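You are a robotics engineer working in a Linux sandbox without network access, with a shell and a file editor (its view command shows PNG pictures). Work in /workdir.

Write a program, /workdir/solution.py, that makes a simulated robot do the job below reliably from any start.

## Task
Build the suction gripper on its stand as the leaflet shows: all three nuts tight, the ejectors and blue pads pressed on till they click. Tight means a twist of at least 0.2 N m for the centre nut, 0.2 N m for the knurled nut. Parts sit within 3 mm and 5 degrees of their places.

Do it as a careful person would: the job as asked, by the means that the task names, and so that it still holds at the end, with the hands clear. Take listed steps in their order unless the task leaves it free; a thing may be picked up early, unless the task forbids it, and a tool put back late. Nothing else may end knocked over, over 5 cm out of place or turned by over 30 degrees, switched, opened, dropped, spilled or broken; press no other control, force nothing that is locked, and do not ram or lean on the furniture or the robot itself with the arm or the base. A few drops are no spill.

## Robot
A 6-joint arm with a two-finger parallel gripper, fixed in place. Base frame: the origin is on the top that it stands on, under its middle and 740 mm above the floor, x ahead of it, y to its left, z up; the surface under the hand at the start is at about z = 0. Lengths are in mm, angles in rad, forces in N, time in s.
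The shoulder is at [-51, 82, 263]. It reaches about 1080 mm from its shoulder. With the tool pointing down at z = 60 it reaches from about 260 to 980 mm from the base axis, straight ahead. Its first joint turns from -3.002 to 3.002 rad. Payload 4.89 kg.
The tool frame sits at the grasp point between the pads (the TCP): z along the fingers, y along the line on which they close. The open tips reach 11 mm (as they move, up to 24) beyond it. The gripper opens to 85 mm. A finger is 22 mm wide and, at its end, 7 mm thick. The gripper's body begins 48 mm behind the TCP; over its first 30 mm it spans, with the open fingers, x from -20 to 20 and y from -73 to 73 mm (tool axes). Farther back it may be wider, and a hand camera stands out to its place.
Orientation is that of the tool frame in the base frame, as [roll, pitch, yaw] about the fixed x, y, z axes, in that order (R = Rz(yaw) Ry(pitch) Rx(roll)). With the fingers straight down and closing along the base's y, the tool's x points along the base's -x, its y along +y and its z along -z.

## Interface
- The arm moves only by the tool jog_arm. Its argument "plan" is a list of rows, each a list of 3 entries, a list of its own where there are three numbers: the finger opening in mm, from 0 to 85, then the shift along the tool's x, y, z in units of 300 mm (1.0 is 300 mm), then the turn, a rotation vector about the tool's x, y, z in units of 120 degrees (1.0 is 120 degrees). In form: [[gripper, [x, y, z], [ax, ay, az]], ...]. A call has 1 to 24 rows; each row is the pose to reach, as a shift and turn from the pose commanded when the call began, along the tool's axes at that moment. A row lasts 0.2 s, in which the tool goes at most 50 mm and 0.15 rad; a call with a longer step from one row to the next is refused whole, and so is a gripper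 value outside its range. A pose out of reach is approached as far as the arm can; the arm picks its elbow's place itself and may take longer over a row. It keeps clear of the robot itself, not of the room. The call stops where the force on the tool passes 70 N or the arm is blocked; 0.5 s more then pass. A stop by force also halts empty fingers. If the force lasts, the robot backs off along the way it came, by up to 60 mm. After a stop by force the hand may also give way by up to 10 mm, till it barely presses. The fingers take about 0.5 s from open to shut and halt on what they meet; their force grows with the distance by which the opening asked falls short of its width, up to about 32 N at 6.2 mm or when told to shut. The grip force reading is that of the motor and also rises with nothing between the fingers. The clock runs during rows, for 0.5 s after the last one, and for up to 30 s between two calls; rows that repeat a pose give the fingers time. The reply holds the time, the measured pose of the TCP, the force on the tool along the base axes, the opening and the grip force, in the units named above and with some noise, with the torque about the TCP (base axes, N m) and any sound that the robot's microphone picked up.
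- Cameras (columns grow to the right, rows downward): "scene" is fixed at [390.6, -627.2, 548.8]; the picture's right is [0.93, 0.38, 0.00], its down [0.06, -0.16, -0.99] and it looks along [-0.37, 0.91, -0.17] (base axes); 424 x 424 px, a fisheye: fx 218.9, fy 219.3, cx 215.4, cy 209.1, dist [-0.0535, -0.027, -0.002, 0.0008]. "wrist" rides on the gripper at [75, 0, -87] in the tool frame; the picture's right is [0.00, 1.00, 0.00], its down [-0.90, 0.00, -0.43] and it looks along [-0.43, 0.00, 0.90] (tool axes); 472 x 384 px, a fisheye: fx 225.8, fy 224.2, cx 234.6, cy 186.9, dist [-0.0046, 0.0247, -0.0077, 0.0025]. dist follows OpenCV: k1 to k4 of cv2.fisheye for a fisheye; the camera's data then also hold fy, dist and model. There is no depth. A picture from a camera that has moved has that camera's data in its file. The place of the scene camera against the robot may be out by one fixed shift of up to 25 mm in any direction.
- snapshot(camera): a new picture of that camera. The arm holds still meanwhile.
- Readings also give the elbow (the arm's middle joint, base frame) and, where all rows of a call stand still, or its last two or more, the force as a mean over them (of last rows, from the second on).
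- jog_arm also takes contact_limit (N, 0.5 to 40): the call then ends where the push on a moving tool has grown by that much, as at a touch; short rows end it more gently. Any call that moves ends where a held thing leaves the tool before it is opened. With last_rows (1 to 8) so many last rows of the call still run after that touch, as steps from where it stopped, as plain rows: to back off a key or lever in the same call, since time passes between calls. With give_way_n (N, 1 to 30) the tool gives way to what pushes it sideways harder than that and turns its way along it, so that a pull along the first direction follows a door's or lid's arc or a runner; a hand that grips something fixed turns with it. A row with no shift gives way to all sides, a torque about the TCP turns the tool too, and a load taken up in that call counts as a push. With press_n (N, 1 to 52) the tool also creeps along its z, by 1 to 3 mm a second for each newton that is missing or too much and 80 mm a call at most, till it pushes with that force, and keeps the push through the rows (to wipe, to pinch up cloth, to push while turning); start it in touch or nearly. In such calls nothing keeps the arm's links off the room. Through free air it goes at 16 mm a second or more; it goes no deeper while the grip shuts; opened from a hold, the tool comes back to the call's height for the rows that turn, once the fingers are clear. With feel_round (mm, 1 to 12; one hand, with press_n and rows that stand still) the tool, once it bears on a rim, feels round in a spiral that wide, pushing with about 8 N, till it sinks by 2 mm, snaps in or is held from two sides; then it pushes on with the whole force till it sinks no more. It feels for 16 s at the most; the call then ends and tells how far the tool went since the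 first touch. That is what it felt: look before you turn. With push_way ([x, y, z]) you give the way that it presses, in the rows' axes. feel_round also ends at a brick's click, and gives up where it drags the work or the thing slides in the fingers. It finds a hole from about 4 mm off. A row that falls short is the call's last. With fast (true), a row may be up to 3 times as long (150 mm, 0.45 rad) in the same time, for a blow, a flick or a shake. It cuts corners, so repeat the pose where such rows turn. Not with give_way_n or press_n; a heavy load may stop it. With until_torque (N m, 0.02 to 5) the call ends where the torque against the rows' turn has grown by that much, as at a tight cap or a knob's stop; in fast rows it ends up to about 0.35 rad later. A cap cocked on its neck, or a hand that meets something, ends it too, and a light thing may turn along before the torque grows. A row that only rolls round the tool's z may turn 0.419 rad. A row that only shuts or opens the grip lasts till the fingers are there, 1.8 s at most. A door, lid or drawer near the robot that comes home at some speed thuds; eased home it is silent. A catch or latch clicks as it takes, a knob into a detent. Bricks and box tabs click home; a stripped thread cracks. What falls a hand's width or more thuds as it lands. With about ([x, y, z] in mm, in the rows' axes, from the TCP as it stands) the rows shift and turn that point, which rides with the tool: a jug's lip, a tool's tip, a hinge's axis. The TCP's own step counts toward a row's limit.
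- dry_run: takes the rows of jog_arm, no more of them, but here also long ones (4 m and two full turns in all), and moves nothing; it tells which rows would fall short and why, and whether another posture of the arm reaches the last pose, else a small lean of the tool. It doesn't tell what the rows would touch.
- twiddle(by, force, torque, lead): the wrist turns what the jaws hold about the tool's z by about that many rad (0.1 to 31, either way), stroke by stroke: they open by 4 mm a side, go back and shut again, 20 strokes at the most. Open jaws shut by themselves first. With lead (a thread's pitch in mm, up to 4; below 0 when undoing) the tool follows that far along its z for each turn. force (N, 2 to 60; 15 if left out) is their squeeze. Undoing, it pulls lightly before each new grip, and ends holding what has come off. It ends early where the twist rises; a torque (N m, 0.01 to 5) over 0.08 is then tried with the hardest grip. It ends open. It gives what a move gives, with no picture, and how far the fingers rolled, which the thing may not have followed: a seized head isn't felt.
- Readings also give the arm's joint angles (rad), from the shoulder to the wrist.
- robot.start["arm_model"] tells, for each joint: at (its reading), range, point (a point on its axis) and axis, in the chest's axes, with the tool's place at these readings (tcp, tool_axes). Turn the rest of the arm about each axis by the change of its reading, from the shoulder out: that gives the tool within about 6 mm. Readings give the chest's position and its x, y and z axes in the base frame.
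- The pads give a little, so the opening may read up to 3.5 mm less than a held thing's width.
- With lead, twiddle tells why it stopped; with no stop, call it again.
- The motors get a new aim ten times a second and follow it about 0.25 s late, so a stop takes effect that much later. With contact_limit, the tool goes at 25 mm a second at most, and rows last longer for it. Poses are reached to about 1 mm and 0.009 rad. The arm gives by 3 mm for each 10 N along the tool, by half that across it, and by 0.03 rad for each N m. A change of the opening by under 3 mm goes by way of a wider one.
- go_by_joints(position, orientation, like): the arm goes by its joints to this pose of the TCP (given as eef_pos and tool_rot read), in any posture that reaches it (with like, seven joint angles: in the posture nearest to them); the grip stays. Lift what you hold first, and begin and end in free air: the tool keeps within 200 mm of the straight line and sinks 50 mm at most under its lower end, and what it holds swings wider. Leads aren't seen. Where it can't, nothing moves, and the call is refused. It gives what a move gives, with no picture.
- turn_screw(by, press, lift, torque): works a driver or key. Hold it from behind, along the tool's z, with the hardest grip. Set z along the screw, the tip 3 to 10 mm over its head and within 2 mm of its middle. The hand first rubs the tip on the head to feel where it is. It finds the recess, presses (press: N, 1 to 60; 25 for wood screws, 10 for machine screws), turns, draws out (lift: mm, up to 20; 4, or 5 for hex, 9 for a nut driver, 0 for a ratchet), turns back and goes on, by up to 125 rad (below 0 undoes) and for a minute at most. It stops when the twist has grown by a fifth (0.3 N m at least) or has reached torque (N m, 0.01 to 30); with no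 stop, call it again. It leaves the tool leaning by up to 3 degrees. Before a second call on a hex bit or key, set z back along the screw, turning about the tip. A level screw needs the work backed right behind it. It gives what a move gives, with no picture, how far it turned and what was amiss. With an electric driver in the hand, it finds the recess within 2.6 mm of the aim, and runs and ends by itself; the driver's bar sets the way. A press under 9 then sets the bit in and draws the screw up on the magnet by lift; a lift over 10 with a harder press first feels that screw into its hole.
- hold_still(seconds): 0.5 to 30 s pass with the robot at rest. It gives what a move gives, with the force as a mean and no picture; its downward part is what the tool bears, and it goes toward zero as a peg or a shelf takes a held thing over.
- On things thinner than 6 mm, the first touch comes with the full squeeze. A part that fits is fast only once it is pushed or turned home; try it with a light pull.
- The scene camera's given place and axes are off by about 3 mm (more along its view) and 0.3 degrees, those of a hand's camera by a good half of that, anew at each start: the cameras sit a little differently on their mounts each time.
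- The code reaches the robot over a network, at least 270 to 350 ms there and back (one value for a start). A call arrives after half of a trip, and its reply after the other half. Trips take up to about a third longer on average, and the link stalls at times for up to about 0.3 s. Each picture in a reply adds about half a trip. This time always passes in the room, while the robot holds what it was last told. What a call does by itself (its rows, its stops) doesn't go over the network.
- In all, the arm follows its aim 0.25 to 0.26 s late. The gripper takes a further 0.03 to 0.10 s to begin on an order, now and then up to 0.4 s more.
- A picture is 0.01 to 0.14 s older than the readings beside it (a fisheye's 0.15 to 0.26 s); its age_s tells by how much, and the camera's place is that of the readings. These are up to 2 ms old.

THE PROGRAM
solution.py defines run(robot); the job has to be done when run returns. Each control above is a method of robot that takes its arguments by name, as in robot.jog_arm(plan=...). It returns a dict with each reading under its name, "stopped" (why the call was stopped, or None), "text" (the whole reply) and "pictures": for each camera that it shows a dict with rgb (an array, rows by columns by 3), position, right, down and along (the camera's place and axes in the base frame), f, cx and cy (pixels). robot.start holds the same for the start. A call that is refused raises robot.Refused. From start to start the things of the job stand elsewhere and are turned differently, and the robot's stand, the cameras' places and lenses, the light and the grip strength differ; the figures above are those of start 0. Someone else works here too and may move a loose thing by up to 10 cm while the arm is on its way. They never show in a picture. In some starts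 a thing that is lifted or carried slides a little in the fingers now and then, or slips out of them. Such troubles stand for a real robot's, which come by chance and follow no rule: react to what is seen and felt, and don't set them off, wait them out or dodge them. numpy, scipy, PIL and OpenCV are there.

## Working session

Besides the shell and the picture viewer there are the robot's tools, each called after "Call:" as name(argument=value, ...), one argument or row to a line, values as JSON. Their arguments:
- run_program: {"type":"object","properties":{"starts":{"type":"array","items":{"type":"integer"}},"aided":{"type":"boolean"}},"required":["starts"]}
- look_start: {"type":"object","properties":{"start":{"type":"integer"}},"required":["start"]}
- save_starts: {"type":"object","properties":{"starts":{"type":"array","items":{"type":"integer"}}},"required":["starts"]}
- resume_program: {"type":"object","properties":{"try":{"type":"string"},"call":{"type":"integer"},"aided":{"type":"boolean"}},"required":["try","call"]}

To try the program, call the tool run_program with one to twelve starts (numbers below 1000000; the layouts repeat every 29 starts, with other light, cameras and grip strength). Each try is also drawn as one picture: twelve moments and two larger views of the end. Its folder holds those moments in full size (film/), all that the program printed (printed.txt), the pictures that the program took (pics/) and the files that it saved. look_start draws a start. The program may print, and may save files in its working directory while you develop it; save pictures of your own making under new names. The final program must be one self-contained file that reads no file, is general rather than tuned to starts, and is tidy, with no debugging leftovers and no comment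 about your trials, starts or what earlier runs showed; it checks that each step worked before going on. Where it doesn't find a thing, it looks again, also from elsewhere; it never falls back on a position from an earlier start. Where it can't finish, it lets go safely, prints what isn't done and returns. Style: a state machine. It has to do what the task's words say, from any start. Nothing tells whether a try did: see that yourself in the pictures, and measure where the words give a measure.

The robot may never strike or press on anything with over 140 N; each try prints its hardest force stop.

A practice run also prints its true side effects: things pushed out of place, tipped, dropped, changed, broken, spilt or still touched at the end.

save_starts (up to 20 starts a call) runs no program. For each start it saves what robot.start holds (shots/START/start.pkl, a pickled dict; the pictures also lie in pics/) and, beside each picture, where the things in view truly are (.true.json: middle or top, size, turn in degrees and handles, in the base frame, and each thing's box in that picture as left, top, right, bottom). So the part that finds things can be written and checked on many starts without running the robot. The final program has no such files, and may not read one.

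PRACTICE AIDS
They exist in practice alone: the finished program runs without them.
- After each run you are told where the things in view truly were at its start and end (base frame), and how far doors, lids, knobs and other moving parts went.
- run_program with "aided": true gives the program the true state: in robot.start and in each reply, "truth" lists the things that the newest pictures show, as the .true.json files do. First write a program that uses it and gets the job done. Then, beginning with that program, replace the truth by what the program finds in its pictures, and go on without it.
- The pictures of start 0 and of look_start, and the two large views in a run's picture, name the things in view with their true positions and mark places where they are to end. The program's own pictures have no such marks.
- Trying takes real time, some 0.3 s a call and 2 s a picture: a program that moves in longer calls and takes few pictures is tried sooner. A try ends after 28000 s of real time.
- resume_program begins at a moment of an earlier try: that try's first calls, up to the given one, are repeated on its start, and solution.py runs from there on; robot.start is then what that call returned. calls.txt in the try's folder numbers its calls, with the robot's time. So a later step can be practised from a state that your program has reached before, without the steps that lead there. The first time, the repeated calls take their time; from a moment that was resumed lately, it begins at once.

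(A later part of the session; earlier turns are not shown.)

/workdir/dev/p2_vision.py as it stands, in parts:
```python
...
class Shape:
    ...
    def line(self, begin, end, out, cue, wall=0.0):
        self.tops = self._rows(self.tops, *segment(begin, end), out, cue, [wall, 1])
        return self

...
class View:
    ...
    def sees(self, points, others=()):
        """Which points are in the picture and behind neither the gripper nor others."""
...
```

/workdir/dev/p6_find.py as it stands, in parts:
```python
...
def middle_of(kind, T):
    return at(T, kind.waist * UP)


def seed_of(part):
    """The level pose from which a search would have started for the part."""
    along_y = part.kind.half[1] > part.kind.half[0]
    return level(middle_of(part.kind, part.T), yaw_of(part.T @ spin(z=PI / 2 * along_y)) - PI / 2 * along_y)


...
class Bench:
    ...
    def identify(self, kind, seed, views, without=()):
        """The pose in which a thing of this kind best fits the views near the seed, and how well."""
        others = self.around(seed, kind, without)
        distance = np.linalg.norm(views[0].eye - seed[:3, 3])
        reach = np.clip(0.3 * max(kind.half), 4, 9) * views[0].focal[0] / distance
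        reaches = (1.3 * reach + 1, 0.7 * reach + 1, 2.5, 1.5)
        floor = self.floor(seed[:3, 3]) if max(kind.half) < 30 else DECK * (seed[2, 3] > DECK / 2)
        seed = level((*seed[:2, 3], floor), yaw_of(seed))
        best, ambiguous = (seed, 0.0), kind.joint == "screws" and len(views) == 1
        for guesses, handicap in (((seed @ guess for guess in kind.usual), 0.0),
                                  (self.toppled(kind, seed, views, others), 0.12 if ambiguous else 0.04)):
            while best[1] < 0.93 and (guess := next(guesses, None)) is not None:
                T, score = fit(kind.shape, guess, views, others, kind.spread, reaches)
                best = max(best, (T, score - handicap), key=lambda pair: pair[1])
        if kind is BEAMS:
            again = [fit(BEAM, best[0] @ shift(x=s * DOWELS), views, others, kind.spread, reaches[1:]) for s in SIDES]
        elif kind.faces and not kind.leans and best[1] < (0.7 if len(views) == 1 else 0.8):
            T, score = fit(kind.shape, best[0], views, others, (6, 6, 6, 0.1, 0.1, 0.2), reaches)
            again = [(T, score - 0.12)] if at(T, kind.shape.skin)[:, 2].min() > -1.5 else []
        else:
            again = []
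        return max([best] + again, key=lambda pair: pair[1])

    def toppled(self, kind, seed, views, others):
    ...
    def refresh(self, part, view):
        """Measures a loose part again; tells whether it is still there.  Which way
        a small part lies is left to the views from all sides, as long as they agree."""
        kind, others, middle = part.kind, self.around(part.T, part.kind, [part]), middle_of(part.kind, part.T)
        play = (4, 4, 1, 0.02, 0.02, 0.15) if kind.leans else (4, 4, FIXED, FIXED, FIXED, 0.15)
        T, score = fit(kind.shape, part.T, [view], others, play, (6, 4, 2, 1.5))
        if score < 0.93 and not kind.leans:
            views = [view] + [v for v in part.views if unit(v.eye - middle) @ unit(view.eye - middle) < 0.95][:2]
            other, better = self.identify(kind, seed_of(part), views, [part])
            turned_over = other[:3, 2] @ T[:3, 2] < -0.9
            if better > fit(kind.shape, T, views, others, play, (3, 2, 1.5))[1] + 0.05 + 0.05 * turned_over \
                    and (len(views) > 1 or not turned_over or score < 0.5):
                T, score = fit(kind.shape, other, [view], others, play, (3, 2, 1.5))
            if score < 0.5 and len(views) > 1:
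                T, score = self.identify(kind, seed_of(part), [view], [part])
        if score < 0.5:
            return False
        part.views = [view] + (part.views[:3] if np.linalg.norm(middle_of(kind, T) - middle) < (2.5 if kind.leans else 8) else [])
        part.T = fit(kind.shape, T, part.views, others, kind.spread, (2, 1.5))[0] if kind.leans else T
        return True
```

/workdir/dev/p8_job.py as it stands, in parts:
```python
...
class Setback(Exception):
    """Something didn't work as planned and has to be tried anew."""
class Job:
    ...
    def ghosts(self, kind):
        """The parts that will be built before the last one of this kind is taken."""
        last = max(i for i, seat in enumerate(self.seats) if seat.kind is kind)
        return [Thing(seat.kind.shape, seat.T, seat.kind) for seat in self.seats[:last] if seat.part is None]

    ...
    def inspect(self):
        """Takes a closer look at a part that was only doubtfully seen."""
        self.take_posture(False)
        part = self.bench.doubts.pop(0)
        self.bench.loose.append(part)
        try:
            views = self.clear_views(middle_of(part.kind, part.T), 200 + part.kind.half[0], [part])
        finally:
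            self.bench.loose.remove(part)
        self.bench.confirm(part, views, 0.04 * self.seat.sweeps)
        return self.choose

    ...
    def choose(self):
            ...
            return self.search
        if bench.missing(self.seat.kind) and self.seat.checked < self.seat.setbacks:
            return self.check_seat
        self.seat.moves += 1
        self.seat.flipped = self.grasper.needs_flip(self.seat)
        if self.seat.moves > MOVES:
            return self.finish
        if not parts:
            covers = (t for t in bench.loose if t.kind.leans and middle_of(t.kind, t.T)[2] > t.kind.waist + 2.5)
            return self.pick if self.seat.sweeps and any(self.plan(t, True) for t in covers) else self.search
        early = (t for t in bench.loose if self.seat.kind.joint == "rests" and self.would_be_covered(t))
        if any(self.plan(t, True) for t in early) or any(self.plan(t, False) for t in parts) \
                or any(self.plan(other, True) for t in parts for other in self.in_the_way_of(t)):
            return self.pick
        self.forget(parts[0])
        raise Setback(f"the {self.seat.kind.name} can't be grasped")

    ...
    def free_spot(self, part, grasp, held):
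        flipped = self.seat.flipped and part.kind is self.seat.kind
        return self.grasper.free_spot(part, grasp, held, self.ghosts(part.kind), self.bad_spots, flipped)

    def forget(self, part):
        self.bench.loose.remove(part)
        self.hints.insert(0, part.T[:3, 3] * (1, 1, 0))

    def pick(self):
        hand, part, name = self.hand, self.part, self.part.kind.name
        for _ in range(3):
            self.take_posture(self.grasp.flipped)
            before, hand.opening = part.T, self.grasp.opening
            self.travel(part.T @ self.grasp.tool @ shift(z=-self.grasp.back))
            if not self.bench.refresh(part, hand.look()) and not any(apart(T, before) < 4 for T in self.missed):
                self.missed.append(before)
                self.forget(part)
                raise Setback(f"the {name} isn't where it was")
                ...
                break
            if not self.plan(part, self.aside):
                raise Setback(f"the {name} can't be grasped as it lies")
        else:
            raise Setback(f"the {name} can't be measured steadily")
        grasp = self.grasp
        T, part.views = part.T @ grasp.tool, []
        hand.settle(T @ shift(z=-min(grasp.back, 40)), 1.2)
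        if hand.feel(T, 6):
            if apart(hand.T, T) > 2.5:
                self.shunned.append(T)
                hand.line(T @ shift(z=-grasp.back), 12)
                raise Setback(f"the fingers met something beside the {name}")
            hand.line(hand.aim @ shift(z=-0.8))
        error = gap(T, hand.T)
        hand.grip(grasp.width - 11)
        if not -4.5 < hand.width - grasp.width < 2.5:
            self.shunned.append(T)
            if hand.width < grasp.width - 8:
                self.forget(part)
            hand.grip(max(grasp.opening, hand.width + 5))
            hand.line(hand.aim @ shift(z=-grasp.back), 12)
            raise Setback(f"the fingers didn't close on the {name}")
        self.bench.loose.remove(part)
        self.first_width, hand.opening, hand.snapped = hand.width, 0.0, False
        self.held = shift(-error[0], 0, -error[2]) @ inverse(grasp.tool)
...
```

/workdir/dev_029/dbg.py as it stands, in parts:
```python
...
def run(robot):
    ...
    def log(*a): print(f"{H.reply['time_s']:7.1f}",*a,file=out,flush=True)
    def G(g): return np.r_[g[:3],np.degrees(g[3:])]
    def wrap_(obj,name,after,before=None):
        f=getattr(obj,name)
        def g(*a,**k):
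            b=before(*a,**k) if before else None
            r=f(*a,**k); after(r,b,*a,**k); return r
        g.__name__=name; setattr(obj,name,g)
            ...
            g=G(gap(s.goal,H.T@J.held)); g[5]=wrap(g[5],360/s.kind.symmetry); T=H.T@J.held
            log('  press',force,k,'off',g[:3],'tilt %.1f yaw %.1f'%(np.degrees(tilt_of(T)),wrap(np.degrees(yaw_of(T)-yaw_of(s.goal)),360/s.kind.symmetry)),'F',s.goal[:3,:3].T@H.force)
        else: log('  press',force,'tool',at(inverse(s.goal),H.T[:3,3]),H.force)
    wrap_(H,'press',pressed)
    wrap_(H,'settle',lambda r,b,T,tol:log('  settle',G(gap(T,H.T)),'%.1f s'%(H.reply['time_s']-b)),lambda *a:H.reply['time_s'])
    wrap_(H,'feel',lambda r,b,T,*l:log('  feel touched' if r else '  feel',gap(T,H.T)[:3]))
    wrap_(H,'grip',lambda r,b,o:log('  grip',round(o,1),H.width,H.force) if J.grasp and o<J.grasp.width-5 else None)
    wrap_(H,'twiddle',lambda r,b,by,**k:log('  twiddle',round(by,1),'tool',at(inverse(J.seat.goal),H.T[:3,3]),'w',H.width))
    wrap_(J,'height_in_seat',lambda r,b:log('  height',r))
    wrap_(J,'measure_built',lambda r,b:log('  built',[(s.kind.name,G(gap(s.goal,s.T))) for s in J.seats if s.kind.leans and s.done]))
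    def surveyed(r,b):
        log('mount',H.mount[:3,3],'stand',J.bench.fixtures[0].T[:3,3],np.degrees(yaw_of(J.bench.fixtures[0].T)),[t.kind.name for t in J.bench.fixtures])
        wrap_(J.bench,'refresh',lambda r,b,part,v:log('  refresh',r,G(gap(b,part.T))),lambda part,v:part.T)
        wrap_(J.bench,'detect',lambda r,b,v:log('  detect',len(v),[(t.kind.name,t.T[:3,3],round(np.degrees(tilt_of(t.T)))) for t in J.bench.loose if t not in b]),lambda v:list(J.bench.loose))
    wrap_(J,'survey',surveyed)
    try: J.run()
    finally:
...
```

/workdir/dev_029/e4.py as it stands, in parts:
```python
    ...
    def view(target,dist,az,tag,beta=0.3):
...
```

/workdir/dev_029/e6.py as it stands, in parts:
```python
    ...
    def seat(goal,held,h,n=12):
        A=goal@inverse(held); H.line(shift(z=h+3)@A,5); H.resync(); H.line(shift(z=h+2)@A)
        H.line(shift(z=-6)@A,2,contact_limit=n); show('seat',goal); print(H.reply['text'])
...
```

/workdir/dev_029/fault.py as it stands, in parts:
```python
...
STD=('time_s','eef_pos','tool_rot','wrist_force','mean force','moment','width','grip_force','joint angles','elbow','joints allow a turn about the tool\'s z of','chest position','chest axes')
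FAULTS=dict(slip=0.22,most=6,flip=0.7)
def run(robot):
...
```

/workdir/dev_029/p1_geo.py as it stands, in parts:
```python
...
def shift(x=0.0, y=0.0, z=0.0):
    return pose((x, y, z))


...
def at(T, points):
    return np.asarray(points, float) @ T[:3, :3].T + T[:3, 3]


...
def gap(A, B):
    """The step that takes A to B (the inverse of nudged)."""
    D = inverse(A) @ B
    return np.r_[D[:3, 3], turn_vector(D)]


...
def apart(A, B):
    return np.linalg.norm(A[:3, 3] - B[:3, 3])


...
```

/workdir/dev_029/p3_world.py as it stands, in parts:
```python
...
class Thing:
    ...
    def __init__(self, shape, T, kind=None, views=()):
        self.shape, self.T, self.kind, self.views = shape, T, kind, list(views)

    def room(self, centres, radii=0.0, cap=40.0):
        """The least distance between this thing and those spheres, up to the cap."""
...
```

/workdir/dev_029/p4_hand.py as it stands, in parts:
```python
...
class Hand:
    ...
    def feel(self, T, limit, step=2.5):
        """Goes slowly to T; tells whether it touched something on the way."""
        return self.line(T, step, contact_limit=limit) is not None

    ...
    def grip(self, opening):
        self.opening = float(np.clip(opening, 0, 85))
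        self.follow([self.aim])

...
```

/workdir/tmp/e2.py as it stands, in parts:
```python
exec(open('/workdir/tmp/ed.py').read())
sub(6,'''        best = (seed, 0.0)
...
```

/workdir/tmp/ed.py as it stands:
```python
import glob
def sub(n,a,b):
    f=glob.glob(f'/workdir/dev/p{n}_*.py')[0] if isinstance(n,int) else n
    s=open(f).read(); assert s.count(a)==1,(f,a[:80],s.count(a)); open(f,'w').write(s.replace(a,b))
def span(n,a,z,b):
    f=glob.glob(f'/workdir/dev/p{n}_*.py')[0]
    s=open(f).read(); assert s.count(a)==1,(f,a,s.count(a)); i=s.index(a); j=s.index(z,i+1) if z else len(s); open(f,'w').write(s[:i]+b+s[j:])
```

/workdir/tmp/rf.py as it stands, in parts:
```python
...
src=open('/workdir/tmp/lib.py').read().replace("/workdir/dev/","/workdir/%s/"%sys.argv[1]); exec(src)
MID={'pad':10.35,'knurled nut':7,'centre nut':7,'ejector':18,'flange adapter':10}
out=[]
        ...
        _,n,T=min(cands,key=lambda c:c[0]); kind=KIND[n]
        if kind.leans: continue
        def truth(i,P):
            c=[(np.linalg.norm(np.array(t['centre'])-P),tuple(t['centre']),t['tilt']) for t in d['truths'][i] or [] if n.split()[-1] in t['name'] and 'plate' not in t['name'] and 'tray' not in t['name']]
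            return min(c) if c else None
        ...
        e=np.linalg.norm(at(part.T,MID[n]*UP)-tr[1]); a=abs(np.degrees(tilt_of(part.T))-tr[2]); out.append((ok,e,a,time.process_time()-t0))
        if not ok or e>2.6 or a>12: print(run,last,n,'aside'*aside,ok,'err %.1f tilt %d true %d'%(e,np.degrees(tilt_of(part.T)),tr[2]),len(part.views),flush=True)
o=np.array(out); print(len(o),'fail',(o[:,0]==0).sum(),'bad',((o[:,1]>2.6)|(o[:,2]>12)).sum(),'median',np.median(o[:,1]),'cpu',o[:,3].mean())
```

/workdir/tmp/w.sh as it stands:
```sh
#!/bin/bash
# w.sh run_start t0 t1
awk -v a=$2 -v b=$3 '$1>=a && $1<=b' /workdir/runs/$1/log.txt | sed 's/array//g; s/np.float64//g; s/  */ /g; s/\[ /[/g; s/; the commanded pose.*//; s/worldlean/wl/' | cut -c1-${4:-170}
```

```bash
cd /workdir && python3 - <<'E'
exec(open('/workdir/tmp/ed.py').read())
sub(6,'''        return max([best] + again, key=lambda pair: pair[1])
''','''        T, score = max([best] + again, key=lambda pair: pair[1])
        shown = max(view.sees(at(T, kind.shape.skin), others).mean() for view in views)
        return T, score * (min(1, shown / 0.4) if max(kind.half) < 30 else 1)
''')
sub(8,"0.04 * self.seat.sweeps","0.05 * self.seat.sweeps")
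sub(3,'''        self.shape, self.T, self.kind, self.views = shape, T, kind, list(views)
''','''        self.shape, self.T, self.kind, self.views = shape, T, kind, list(views)
        self.failed_grasps = 0
''')
span(8,"        if hand.feel(T, 6):\n            if apart(hand.T, T) > 2.5:","        self.bench.loose.remove(part)\n        self.first_width",'''        if hand.feel(T, 6):
            if apart(hand.T, T) > 2.5:
                self.fail_grasp(T, f"the fingers met something beside the {name}")
            hand.line(hand.aim @ shift(z=-0.8))
        error = gap(T, hand.T)
        hand.grip(grasp.width - 11)
        if not -4.5 < hand.width - grasp.width < 2.5:
            hand.grip(max(grasp.opening, hand.width + 5))
            self.fail_grasp(T, f"the fingers didn't close on the {name}")
''')
sub(8,"    def pick(self):\n",'''    def fail_grasp(self, T, why):
        """Backs out, and has the part looked for anew: it may have moved, or never have been there."""
        self.shunned.append(T)
        self.hand.line(T @ shift(z=-self.grasp.back), 12)
        self.forget(self.part)
        if sum(apart(S, T) < 25 for S in self.shunned) % 4 == 0:
            self.bench.phantoms.append(self.part)
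        raise Setback(why)

    def pick(self):
''')
sub(3,"        self.failed_grasps = 0\n","")
E
tmp/w.sh 029_start22 640 745 170 | grep -v "look\|settle\|feel \["; tmp/w.sh 029_start17 740 830 170 | grep -v "look\|settle\|feel \["
```

```text
 651.4 detect 2 []
 651.4 plan pad plate [452.12 202.51 8.89] tilt 21 aside False ('cost 9.4 sq 0 flip 0 open 68 back 48 wl 9', 'tip', ([1.01, -0. , -0.96])) cpu 0.6
 666.4 refresh True [-0.37 -0.43 0.26 0.29 -0.25 -0.15]
 674.6 grip 45.5 56.5 [0.39 -0.45 3.56]
 674.6 hold q 0.89 change [0.15 -0.31 -0.82 -0.88 -0.42 -0.11] mid [-0.1 0.07 15.55] w 56.5
 679.0 hold q 0.88 change [0. -0.02 -0.02 -0.02 0. 0.04] mid [-0.1 0.08 15.57] w 56.5
 683.7 feel touched [0.03 -1.41 -5.91]
 686.7 refresh True [3.14 3.05 8.41 0. -1.19 -0.04]
 686.7 SAY put the pad plate aside
 699.6 detect 2 [('knurled nut', ([476.86, 193.83, 0. ]), 0)]
 699.6 plan pad plate [442.9 213.7 8.41] tilt 1 aside False ('cost 1.0 sq 1 flip 0 open 68 back 48 wl 1', 'tip', ([-0. , -20. , 1.5])) cpu 0.1
 702.4 refresh True [-0.77 -3.25 -5.33 -0.26 -0.5 0.01]
 702.4 plan pad plate [444.31 216.7 3.06] tilt 2 aside False ('cost 1.0 sq 1 flip 0 open 68 back 48 wl 1', 'tip', ([-0. , -20. , 1.5])) cpu 0.1
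 704.3 refresh True [0.23 -0.04 -0.27 -0.12 -0.5 -0.06]
 712.9 grip 45.0 47.6 [-0.14 -1.05 11.41]
 716.7 SAY pick: the fingers didn't close on the pad plate
 716.7 plan pad plate [444.09 216.8 2.8 ] tilt 2 aside False ('cost 1.0 sq 1 flip 0 open 68 back 48 wl 2', 'tip', ([0. , -20. , 1.5])) cpu 0.2
 725.2 refresh True [3.41 1.27 2.84 -0.19 14.47 1.19]
 725.2 plan pad plate [440.58 216.33 5.76] tilt 12 aside False ('cost 3.0 sq 1 flip 0 open 61 back 48 wl 12', 'tip', ([-0., -10., 3.])) cpu 0.2
 734.0 refresh True [-0.24 -2.1 1.58 0.87 3.07 0.22]
 734.0 plan pad plate [440.93 218.39 7.37] tilt 15 aside False ('cost 4.4 sq 1 flip 0 open 68 back 48 wl 15', 'tip', ([-0. , 0. , 4.5])) cpu 0.1
 736.3 refresh True [-0.01 0.08 -0.04 -0.05 -0.03 -0. ]
 743.4 grip 45.0 55.9 [-0.33 0. 1.09]
 743.4 hold q 0.91 change [0.41 -0.14 -0.6 0.1 0.11 -0. ] mid [-0.17 0.18 20.94] w 55.9
 742.0 INJECT flip
 747.1 SAY put_on: the pad plate slipped out of the fingers
 754.5 detect 2 [('pad plate', ([415.15, 7.04, -0.35]), 1)]
 754.5 plan pad plate [403.5 298.6 -3.9] tilt 1 aside True False cpu 0.7
 754.5 plan pad plate [403.5 298.6 -3.9] tilt 1 aside False False cpu 0.7
 754.5 plan pad plate [415.15 7.04 -0.35] tilt 1 aside False ('cost 1.0 sq 1 flip 0 open 68 back 48 wl 0', 'tip', ([0., -0., 3.])) cpu 0.1
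 760.4 refresh True [-0.33 -0.13 0.49 0.35 0.31 -0.02]
 769.9 grip 45.0 56.1 [-0.18 0.39 1.05]
 769.9 hold q 0.92 change [0.93 0.11 -0.84 -0.1 -0.03 0.05] mid [-0.47 -0.14 19.22] w 56.1
 776.3 hold q 0.81 change [0.21 -0.04 -0.26 -0.07 -0.06 -0.01] mid [-0.66 -0.13 19.48] w 56.1
 782.9 press 10 {} off [0.51 -0.58 3.88] tilt 0.1 yaw -0.2 F [0.46 -0.36 -0.75]
 785.3 press 10 {} off [0.7 -0.87 -1.33] tilt 0.4 yaw -0.1 F [-0.24 -0.1 6.73]
 786.6 press 2 {} off [0.7 -0.77 -1.33] tilt 0.4 yaw -0.1 F [2.03 -0.44 3.19]
 789.9 height -0.7788088515365388
 789.9 SAY the pad plate is on
 789.9 plan pad plate [403.5 298.6 -3.9] tilt 1 aside False False cpu 0.8
 789.9 SAY choose: the pad plate can't be grasped
 799.5 detect 2 [('pad plate', ([401.54, 297. , 0.07]), 0)]
 799.5 plan pad plate [401.54 297. 0.07] tilt 0 aside False ('cost 0.6 sq 1 flip 0 open 68 back 48 wl 0', 'tip', ([-0. , -10. , 1.5])) cpu 0.2
 810.2 refresh True [0.19 -0.55 -0.22 0.81 -0.26 0. ]
 810.2 plan pad plate [400.97 297.14 -0.15] tilt 0 aside False ('cost 1.5 sq 1 flip 0 open 68 back 48 wl 0', 'tip', ([-0., -10., 3.])) cpu 0.2
 812.1 refresh True [-0.09 -0.04 -0.1 0.14 0.05 0.02]
 820.2 grip 45.0 55.7 [-0.04 -0.21 0.47]
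 820.2 hold q 0.95 change [0.39 0. -0.74 -0.27 -0.2 0.05] mid [9.23 -0.11 19.95] w 55.7
 829.8 hold q 0.90 change [-0.89 0.25 -2.86 0.33 2.67 -0.07] mid [9.05 -0.21 23.26] w 55.7
```

```bash
cd /workdir && sed "s/if kind.leans: continue/if not kind.leans: continue/; s/'flange adapter':10}/'flange adapter':10,'pad plate':21,'cross beam':17.5}/; s/ and 'plate' not in t\['name'\] and 'tray' not in t\['name'\]/ and 'rack' not in t['name'] and 'rest' not in t['name']/; s/if not ok or e>2.6 or a>12: print(/q=fit(kind.shape,part.T,[v],b.around(part.T,kind,[part]),kind.spread,(1.5,))[1]\n        if not ok or e>2.6 or a>3 or q<0.75: print('q %.2f'%q,/" tmp/rf.py > tmp/rf2.py
export OMP_NUM_THREADS=1; R1="029_start22 029_start7 029_start9 029_start11 029_start0 029_start6"; R2="029_start27 029_start12 029_start17 029_start20 029_start21 029_start25"; (python3 tmp/rf2.py dev $R1 > tmp/o1.txt 2>&1 & python3 tmp/rf2.py dev $R2 > tmp/o2.txt 2>&1; wait); cat tmp/o1.txt tmp/o2.txt | cut -c1-120 | head -50
```

```text
q 0.55 029_start22 69 pad plate aside True err 6.3 tilt 1 true 17 1
q 0.57 029_start22 72 pad plate  True err 7.3 tilt 1 true 17 1
q 0.58 029_start22 73 pad plate  True err 7.4 tilt 2 true 17 2
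q 0.09 029_start0 58 pad plate  False err 8.5 tilt 0 true 0 1
53 fail 1 bad 4 median 0.9488308517021546 cpu 0.0979520803207546
q 0.93 029_start27 62 pad plate  True err 2.7 tilt 0 true 0 2
q 0.88 029_start21 76 pad plate  True err 2.6 tilt 7 true 8 2
50 fail 0 bad 2 median 0.832433333457516 cpu 0.1043902415600001
```

```bash
cd /workdir && python3 - <<'E'
exec(open('/workdir/tmp/ed.py').read())
sub(6,"        if score < 0.5:\n            return False\n        part.views","        if score < (0.68 if kind.leans else 0.5):\n            return False\n        part.views")
sub(6,"def seed_of(part):",'''def may_cover(part):
    """Whether it is a flat part that lies on something."""
    return part.kind.leans and middle_of(part.kind, part.T)[2] > part.kind.waist + 2.5


def seed_of(part):''')
sub(8,'''            covers = (t for t in bench.loose if t.kind.leans and middle_of(t.kind, t.T)[2] > t.kind.waist + 2.5)
''','''            covers = filter(may_cover, bench.loose)
''')
sub(8,'''        return self.grasper.free_spot(part, grasp, held, self.ghosts(part.kind), self.bad_spots, flipped)''','''        ghosts = self.ghosts(part.kind) + [part] * bool(may_cover(part))
        return self.grasper.free_spot(part, grasp, held, ghosts, self.bad_spots, flipped)''')
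E
cat tmp/gp.py; cat dev/dbg.py | head -8
```

```text
exec(open('/workdir/tmp/lib.py').read())
import time,types
W=pickle.load(open('/workdir/tmp/worlds.pkl','rb'))
KIND={k.name:k for k in FINDING_ORDER+[STANDS]}
def make(w):
    J=Job.__new__(Job); J.arm=Kinematics(w['start']); b=J.bench=Bench(w['M']); b.unknown=[]
    b.furniture.append(Thing(LEAFLET,w['L']))
    for n,T in w['things']:
        k=KIND[n]; (b.loose if k.faces else b.fixtures).append(Thing(k.shape,T,k))
    J.planner=Planner(J.arm,pose(at(b.mat,(0,-150,250)),FLIP[:3,:3]))
    home=level(at(b.mat,(0,-170,330)),yaw_of(b.mat)-PI/2)@FLIP
    J.hand=types.SimpleNamespace(mount=NOM,aim=home,width=85,opening=85,reply={'joint angles':[0]*7,'time_s':0})
    J.grasper=Grasper(J.planner,b,J.hand); J.seats=leaflet_order(b.fixtures[0]); J.hints=[];J.shunned=[];J.bad_spots=[];J.held=None;J.setbacks=0
    return J
def sim(r):
    J=make(W[r]); b=J.bench; H=J.hand; out=[]; t0=time.process_time(); n=0
    def go(T,tag):
        way=J.way_to(T)
        if way is None: out.append('NOWAY '+tag)
        H.aim=T; return len(way or [])
    rows=0
    while n<45:
        n+=1; t=time.process_time()
        try: st=J.choose()
        except Setback as e:
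            out.append('SETBACK '+str(e)); J.hints=[]; s=J.seat; s.done=True; s.part=Thing(s.kind.shape,s.T,s.kind); b.built.append(s.part); continue
        if st==J.finish: break
        if st==J.search:
            out.append('missing '+J.seat.kind.name); s=J.seat; s.done=True; s.part=Thing(s.kind.shape,s.T,s.kind); b.built.append(s.part); continue
        g,p=J.grasp,J.part; T=p.T@g.tool; H.opening=H.width=g.opening
        if g.flipped!=J.arm.flipped:
            H.follow=lambda way:setattr(H,'aim',way[-1]); H.swing=lambda T,j:(setattr(H,'aim',T),H.reply.update({'joint angles':[0,0,0,0,0,-1 if g.flipped else 1,0]}))
            try: J.take_posture(g.flipped); out.append('FLIP' if g.flipped else 'unflip')
            except Setback as e: out.append(str(e).upper()); J.arm.flipped=g.flipped
        rows+=go(T@shift(z=-g.back),'pick '+p.kind.name); b.loose.remove(p); J.held=inverse(g.tool); H.aim=T@g.way_out[-1]
        tag=f"{p.kind.name[:5]}{g.cost:.1f}"
        if J.aside or not g.square:
            spot=J.free_spot(p,g,J.held)
            if spot is None: out.append('NOSPOT '+tag); spot=p.T
            rows+=go(shift(z=40)@spot@g.tool,'aside'); p.T=p.kind.settled(spot); b.loose.append(p); H.aim=spot@g.tool@shift(z=-55)
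            out.append(('EARLY ' if J.aside else 'regrasp ')+tag)
        else:
            goal=J.grasper.seating(J.seat,g.width,J.held); s=J.seat
            rows+=go(shift(z=s.kind.entry+24)@goal@g.tool,'seat '+p.kind.name); s.done=True; s.part=p; p.T=s.goal; b.built.append(p); H.aim=shift(z=55)@goal@g.tool
            if g.cost>1: out.append(tag)
        J.held=None
        if time.process_time()-t>25: out.append('slow%.0f'%(time.process_time()-t))
    print(r,'cpu %.0f'%(time.process_time()-t0),'rows',rows,out,flush=True)
if __name__=='__main__':
    import multiprocessing as mp
    rs=[r for r in RUNS if r in W and (len(sys.argv)<2 or r.split('start')[1] in sys.argv[1:])]
    with mp.Pool(2) as p: p.map(sim,rs,1)


# ======== development only
import pickle, time as _time
STD=('time_s','eef_pos','tool_rot','wrist_force','mean force','moment','width','grip_force','joint angles','elbow','joints allow a turn about the tool\'s z of','chest position','chest axes')
def run(robot):
    np.set_printoptions(precision=2,suppress=True,linewidth=200)
    J=Job(robot); H=J.hand; out=open('log.txt','w'); views=[]
```

```bash
cd /workdir && export OMP_NUM_THREADS=1; sed -i "s/J.hints=\[\];J.shunned=\[\]/J.hints=[];J.missed=[];J.shunned=[]/" tmp/gp.py tmp/lib.py; timeout 570 python3 tmp/gp.py 2>&1 | sed 's/01._start//' | cut -c1-250
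```

```text
1 cpu 22 rows 476 ['EARLY pad0.0', 'regrasp cross6.4', 'missing centre nut', 'regrasp eject3.3']
0 cpu 34 rows 564 ['EARLY pad p1.1', 'EARLY pad0.0', 'EARLY pad0.0', 'FLIP', 'regrasp centr0.0', 'unflip', 'FLIP', 'regrasp pad p0.1', 'unflip', 'regrasp eject4.9', 'regrasp pad3.3']
4 cpu 22 rows 552 ['EARLY centr0.0', 'cross1.2', 'eject1.2', 'regrasp eject3.3', 'regrasp pad3.3', 'regrasp pad3.5', 'regrasp pad3.6']
5 cpu 19 rows 502 ['EARLY pad0.0', 'EARLY eject0.0', 'centr1.0', 'regrasp eject3.3', 'regrasp pad3.3', 'regrasp pad5.1']
2 cpu 56 rows 583 ['EARLY pad0.0', 'EARLY eject0.1', 'regrasp cross5.1', 'slow27', 'FLIP', 'regrasp centr0.9', 'unflip', 'FLIP', 'regrasp pad p0.3', 'unflip', 'regrasp pad3.3', 'regrasp pad3.3']
7 cpu 25 rows 548 ['EARLY pad p5.3', 'EARLY pad0.0', 'EARLY pad1.6', 'EARLY pad0.0', 'EARLY eject0.1', 'EARLY knurl0.0', 'FLIP', 'unflip', 'regrasp pad3.3']
8 cpu 22 rows 566 ['EARLY pad p0.6', 'EARLY pad0.0', 'EARLY eject0.1', 'EARLY centr0.0', 'cross5.9', 'regrasp knurl3.3', 'regrasp knurl3.3', 'eject1.4', 'eject1.9', 'regrasp pad0.0', 'FLIP', 'unflip']
6 cpu 55 rows 596 ['EARLY pad0.0', 'EARLY pad0.0', 'EARLY pad0.0', 'FLIP', 'regrasp centr0.0', 'unflip', 'FLIP', 'EARLY pad p7.1', 'unflip', 'regrasp pad p3.4', 'regrasp knurl5.1', 'regrasp eject3.6']
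9 cpu 19 rows 491 ['EARLY pad p1.1', 'EARLY pad0.0', 'EARLY pad0.0', 'EARLY pad0.7', 'EARLY knurl0.0']
10 cpu 20 rows 455 ['EARLY pad p0.1', 'EARLY pad0.0', 'EARLY eject0.0', 'regrasp knurl5.2']
11 cpu 23 rows 490 ['EARLY pad0.0', 'EARLY pad4.5', 'EARLY knurl0.0', 'EARLY knurl0.0', 'regrasp eject3.3', 'regrasp pad4.4']
12 cpu 24 rows 513 ['EARLY pad p0.0', 'EARLY pad0.0', 'EARLY pad0.0', 'EARLY pad0.0', 'EARLY knurl0.0', 'regrasp eject3.3', 'regrasp pad3.6']
14 cpu 19 rows 508 ['EARLY pad p0.0', 'EARLY pad p2.5', 'EARLY pad0.0', 'pad1.2', 'pad1.1', 'regrasp pad4.4']
16 cpu 19 rows 483 ['EARLY pad p0.0', 'EARLY pad0.0', 'EARLY eject0.0', 'FLIP', 'regrasp knurl0.0', 'unflip', 'pad1.1', 'regrasp pad3.5']
15 cpu 38 rows 576 ['EARLY pad p0.2', 'EARLY pad0.0', 'EARLY pad0.0', 'EARLY pad0.0', 'EARLY pad0.0', 'EARLY pad4.3', 'EARLY eject0.0', 'knurl1.4', 'regrasp pad3.6']
17 cpu 31 rows 580 ['EARLY pad p0.2', 'EARLY pad0.0', 'EARLY pad0.0', 'EARLY eject0.1', 'EARLY knurl0.1', 'regrasp eject4.7', 'regrasp pad3.3']
18 cpu 29 rows 471 ['EARLY pad0.0', 'EARLY pad0.0', 'EARLY pad0.0', 'regrasp pad4.3', 'regrasp pad3.5']
20 cpu 18 rows 428 ['EARLY pad p0.2', 'EARLY pad0.0', 'FLIP', 'regrasp pad p4.3', 'unflip', 'missing knurled nut', 'missing knurled nut', 'pad1.1']
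19 cpu 27 rows 545 ['EARLY pad0.0', 'FLIP', 'regrasp pad p6.5', 'unflip', 'regrasp knurl3.3', 'eject1.5', 'regrasp pad3.5', 'regrasp pad3.5', 'regrasp pad4.7']
22 cpu 20 rows 484 ['EARLY pad p0.1', 'EARLY pad0.0', 'EARLY knurl0.0', 'regrasp centr3.3', 'pad p6.0', 'missing knurled nut', 'regrasp eject3.6']
21 cpu 31 rows 555 ['EARLY pad p1.9', 'EARLY pad0.0', 'EARLY pad2.6', 'EARLY pad0.0', 'FLIP', 'regrasp centr0.0', 'unflip', 'regrasp pad p3.5', 'FLIP', 'regrasp knurl0.0', 'unflip', 'regrasp pad3.6']
23 cpu 28 rows 696 ['EARLY pad p2.4', 'FLIP', 'regrasp centr0.0', 'unflip', 'FLIP', 'regrasp knurl0.0', 'unflip', 'regrasp pad0.0', 'FLIP', 'unflip', 'regrasp pad0.0', 'FLIP', 'unflip', 'regrasp pad3.3']
24 cpu 26 rows 526 ['EARLY pad p0.0', 'EARLY pad0.0', 'EARLY pad0.0', 'EARLY eject0.0', 'regrasp centr7.4', 'FLIP', 'regrasp pad p0.9', 'unflip', 'regrasp pad3.5']
26 cpu 25 rows 493 ['EARLY pad p0.1', 'EARLY pad0.0', 'EARLY pad0.0', 'EARLY pad1.0', 'EARLY eject0.1']
25 cpu 32 rows 493 ['FLIP', 'EARLY pad p0.2', 'unflip', 'EARLY pad0.0', 'EARLY pad0.0', 'FLIP', 'EARLY knurl0.0', 'unflip', 'regrasp eject3.9', 'pad1.5']
27 cpu 24 rows 466 ['EARLY pad p0.0', 'EARLY pad0.0', 'FLIP', 'regrasp knurl0.0', 'unflip']
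28 cpu 43 rows 578 ['EARLY pad0.0', 'EARLY pad0.0', 'EARLY pad0.1', 'EARLY pad9.1', 'EARLY eject0.0', 'EARLY knurl0.0', 'EARLY knurl0.0', 'regrasp pad6.5', 'regrasp pad4.3']
32 cpu 40 rows 577 ['EARLY pad0.0', 'EARLY pad0.0', 'EARLY pad0.0', 'pad p2.0', 'FLIP', 'regrasp pad p0.2', 'unflip', 'regrasp pad3.3', 'regrasp pad3.5', 'regrasp pad3.5']
```

```bash
cd /workdir && diff <(cat dev_029/p8_job.py) dev/p8_job.py | grep '^>' | cut -c3- | head -150
```

```text
        self.hints, self.missed, self.shunned, self.bad_spots = [], [], [], []
        self.aside, self.setbacks, self.first_width = False, 0, 0.0
        for seed in itertools.islice(chart.patches(STANDS.paint, STANDS.height, STANDS.half, 0), 6):
        self.bench.confirm(part, views, 0.05 * self.seat.sweeps)
        return self.choose

    def check_seat(self):
        """Looks whether a part that went astray has come to rest on the seat's pins."""
        seat, kind = self.seat, self.seat.kind
        seat.checked, T = seat.setbacks, self.seen_at_seat()
        if T is not None and not any(same_spot(t, kind, T, 17) for t in self.bench.loose):
            self.part, self.hand.snapped = Thing(kind.shape, T, kind), False
            self.mark_seated()
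        if bench.missing(self.seat.kind) and self.seat.checked < self.seat.setbacks:
            return self.check_seat
            covers = filter(may_cover, bench.loose)
        ghosts = self.ghosts(part.kind) + [part] * bool(may_cover(part))
        return self.grasper.free_spot(part, grasp, held, ghosts, self.bad_spots, flipped)
    def fail_grasp(self, T, why):
        """Backs out, and has the part looked for anew: it may have moved, or never have been there."""
        self.shunned.append(T)
        self.hand.line(T @ shift(z=-self.grasp.back), 12)
        self.forget(self.part)
        if sum(apart(S, T) < 25 for S in self.shunned) % 4 == 0:
            self.bench.phantoms.append(self.part)
        raise Setback(why)

            if not self.bench.refresh(part, hand.look()) and not any(apart(T, before) < 4 for T in self.missed):
                self.missed.append(before)
        T, part.views = part.T @ grasp.tool, []
                self.fail_grasp(T, f"the fingers met something beside the {name}")
            self.fail_grasp(T, f"the fingers didn't close on the {name}")
        before, (view, _) = self.held, self.measure_hold()
        if np.linalg.norm(gap(before, self.held)[3:]) > 0.1:
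            raise Setback(f"the {part.kind.name} has turned in the fingers")
        elif not (height < 2.0 if kind.joint == "rests" else self.hand.snapped and height < 3.0 or self.push_home()):
            self.unseat(seat.goal @ shift(z=max(self.height_in_seat(), 2.0)))
        seat.done, self.shunned, self.missed = True, [], []
    def unseat(self, T):
        """Takes the seat's part for a loose one at T again, or for a missing one."""
        seat, part = self.seat, self.seat.part
        if T is None:
            self.hints.insert(0, seat.goal[:3, 3] * (1, 1, 0))
            seat.checked = seat.setbacks + 1
        else:
            self.bench.loose.append(Thing(part.shape, T, part.kind))
        seat.part = None
        """How high the part stands over its seat; it has to be squarely on its pins."""
        T = self.seen_at_seat()
        if T is None or not self.seat.lined_up(T):
            self.unseat(T)
            raise Setback(f"the {self.seat.kind.name} isn't in its seat")
        return gap(self.seat.goal, T)[2]

    def seen_at_seat(self):
        """The pose of a part on the seat's pins, be it askew, or None."""
        others, views = self.bench.around(seat.goal, kind, [seat.part]), []

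        def best_fit(guesses, views, play, reaches):
            fits = (fit(kind.shape, seat.goal @ guess, views, others, play, reaches, seat.goal) for guess in guesses)
            return max(fits, key=lambda pair: pair[1])

                views.append(view)
                play = (0.6, 0.6, 6, 0.06, 0.06, 0.02) if attempt else (0.4, 0.4, 6, 0.003, 0.003, 0.02)
                T, score = best_fit((shift(z=z) for z in range(0, int(kind.entry) + 1, 4)), [view], play, (4, 2, 1.5))
                if score > 0.5 and seat.lined_up(T):
                    return T
        askew = (shift(z=z) @ pose(R=turn(tilt * heading(i * PI / 4))) for z in (kind.entry / 2, kind.entry)
                 for tilt in ((0.05, 0.2) if kind.leans else (0.25, 0.55)) for i in range(8))
        T, score = best_fit(askew, views, (10, 10, 10, 0.3, 0.3, 0.3), (9, 6, 3, 1.5))
        return T if score > 0.5 and len(views) > 1 else None
            hand.opening = max(hand.width, width + 10)
            if "torque asked for" in (reply["stopped"] or "") and reply["width"] > width and height < 1.5:
```

```bash
cd /workdir && python3 - <<'E'
exec(open('/workdir/tmp/ed.py').read())
for f in ('dev/dbg.py','dev/fault.py'):
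    sub(f,"    wrap_(J,'height_in_seat',lambda r,b:log('  height',r))","    wrap_(J,'seen_at_seat',lambda r,b:log('  height',None if r is None else round(gap(J.seat.goal,r)[2],2),'' if r is None else G(gap(J.seat.goal,r)),'checking' if J.seat.part is None else ''))")
sub('dev/fault.py',"FAULTS=dict(slip=0.22,most=6,flip=0.7)","FAULTS=dict(slip=0.14,most=4,flip=0.25)")
E
./mk.sh dev/fault.py && python3 -c "
import ast;ast.parse(open('/workdir/solution.py').read());exec(open('/workdir/solution.py').read());print('ok')"
```

```text
ok
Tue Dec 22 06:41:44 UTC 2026
```

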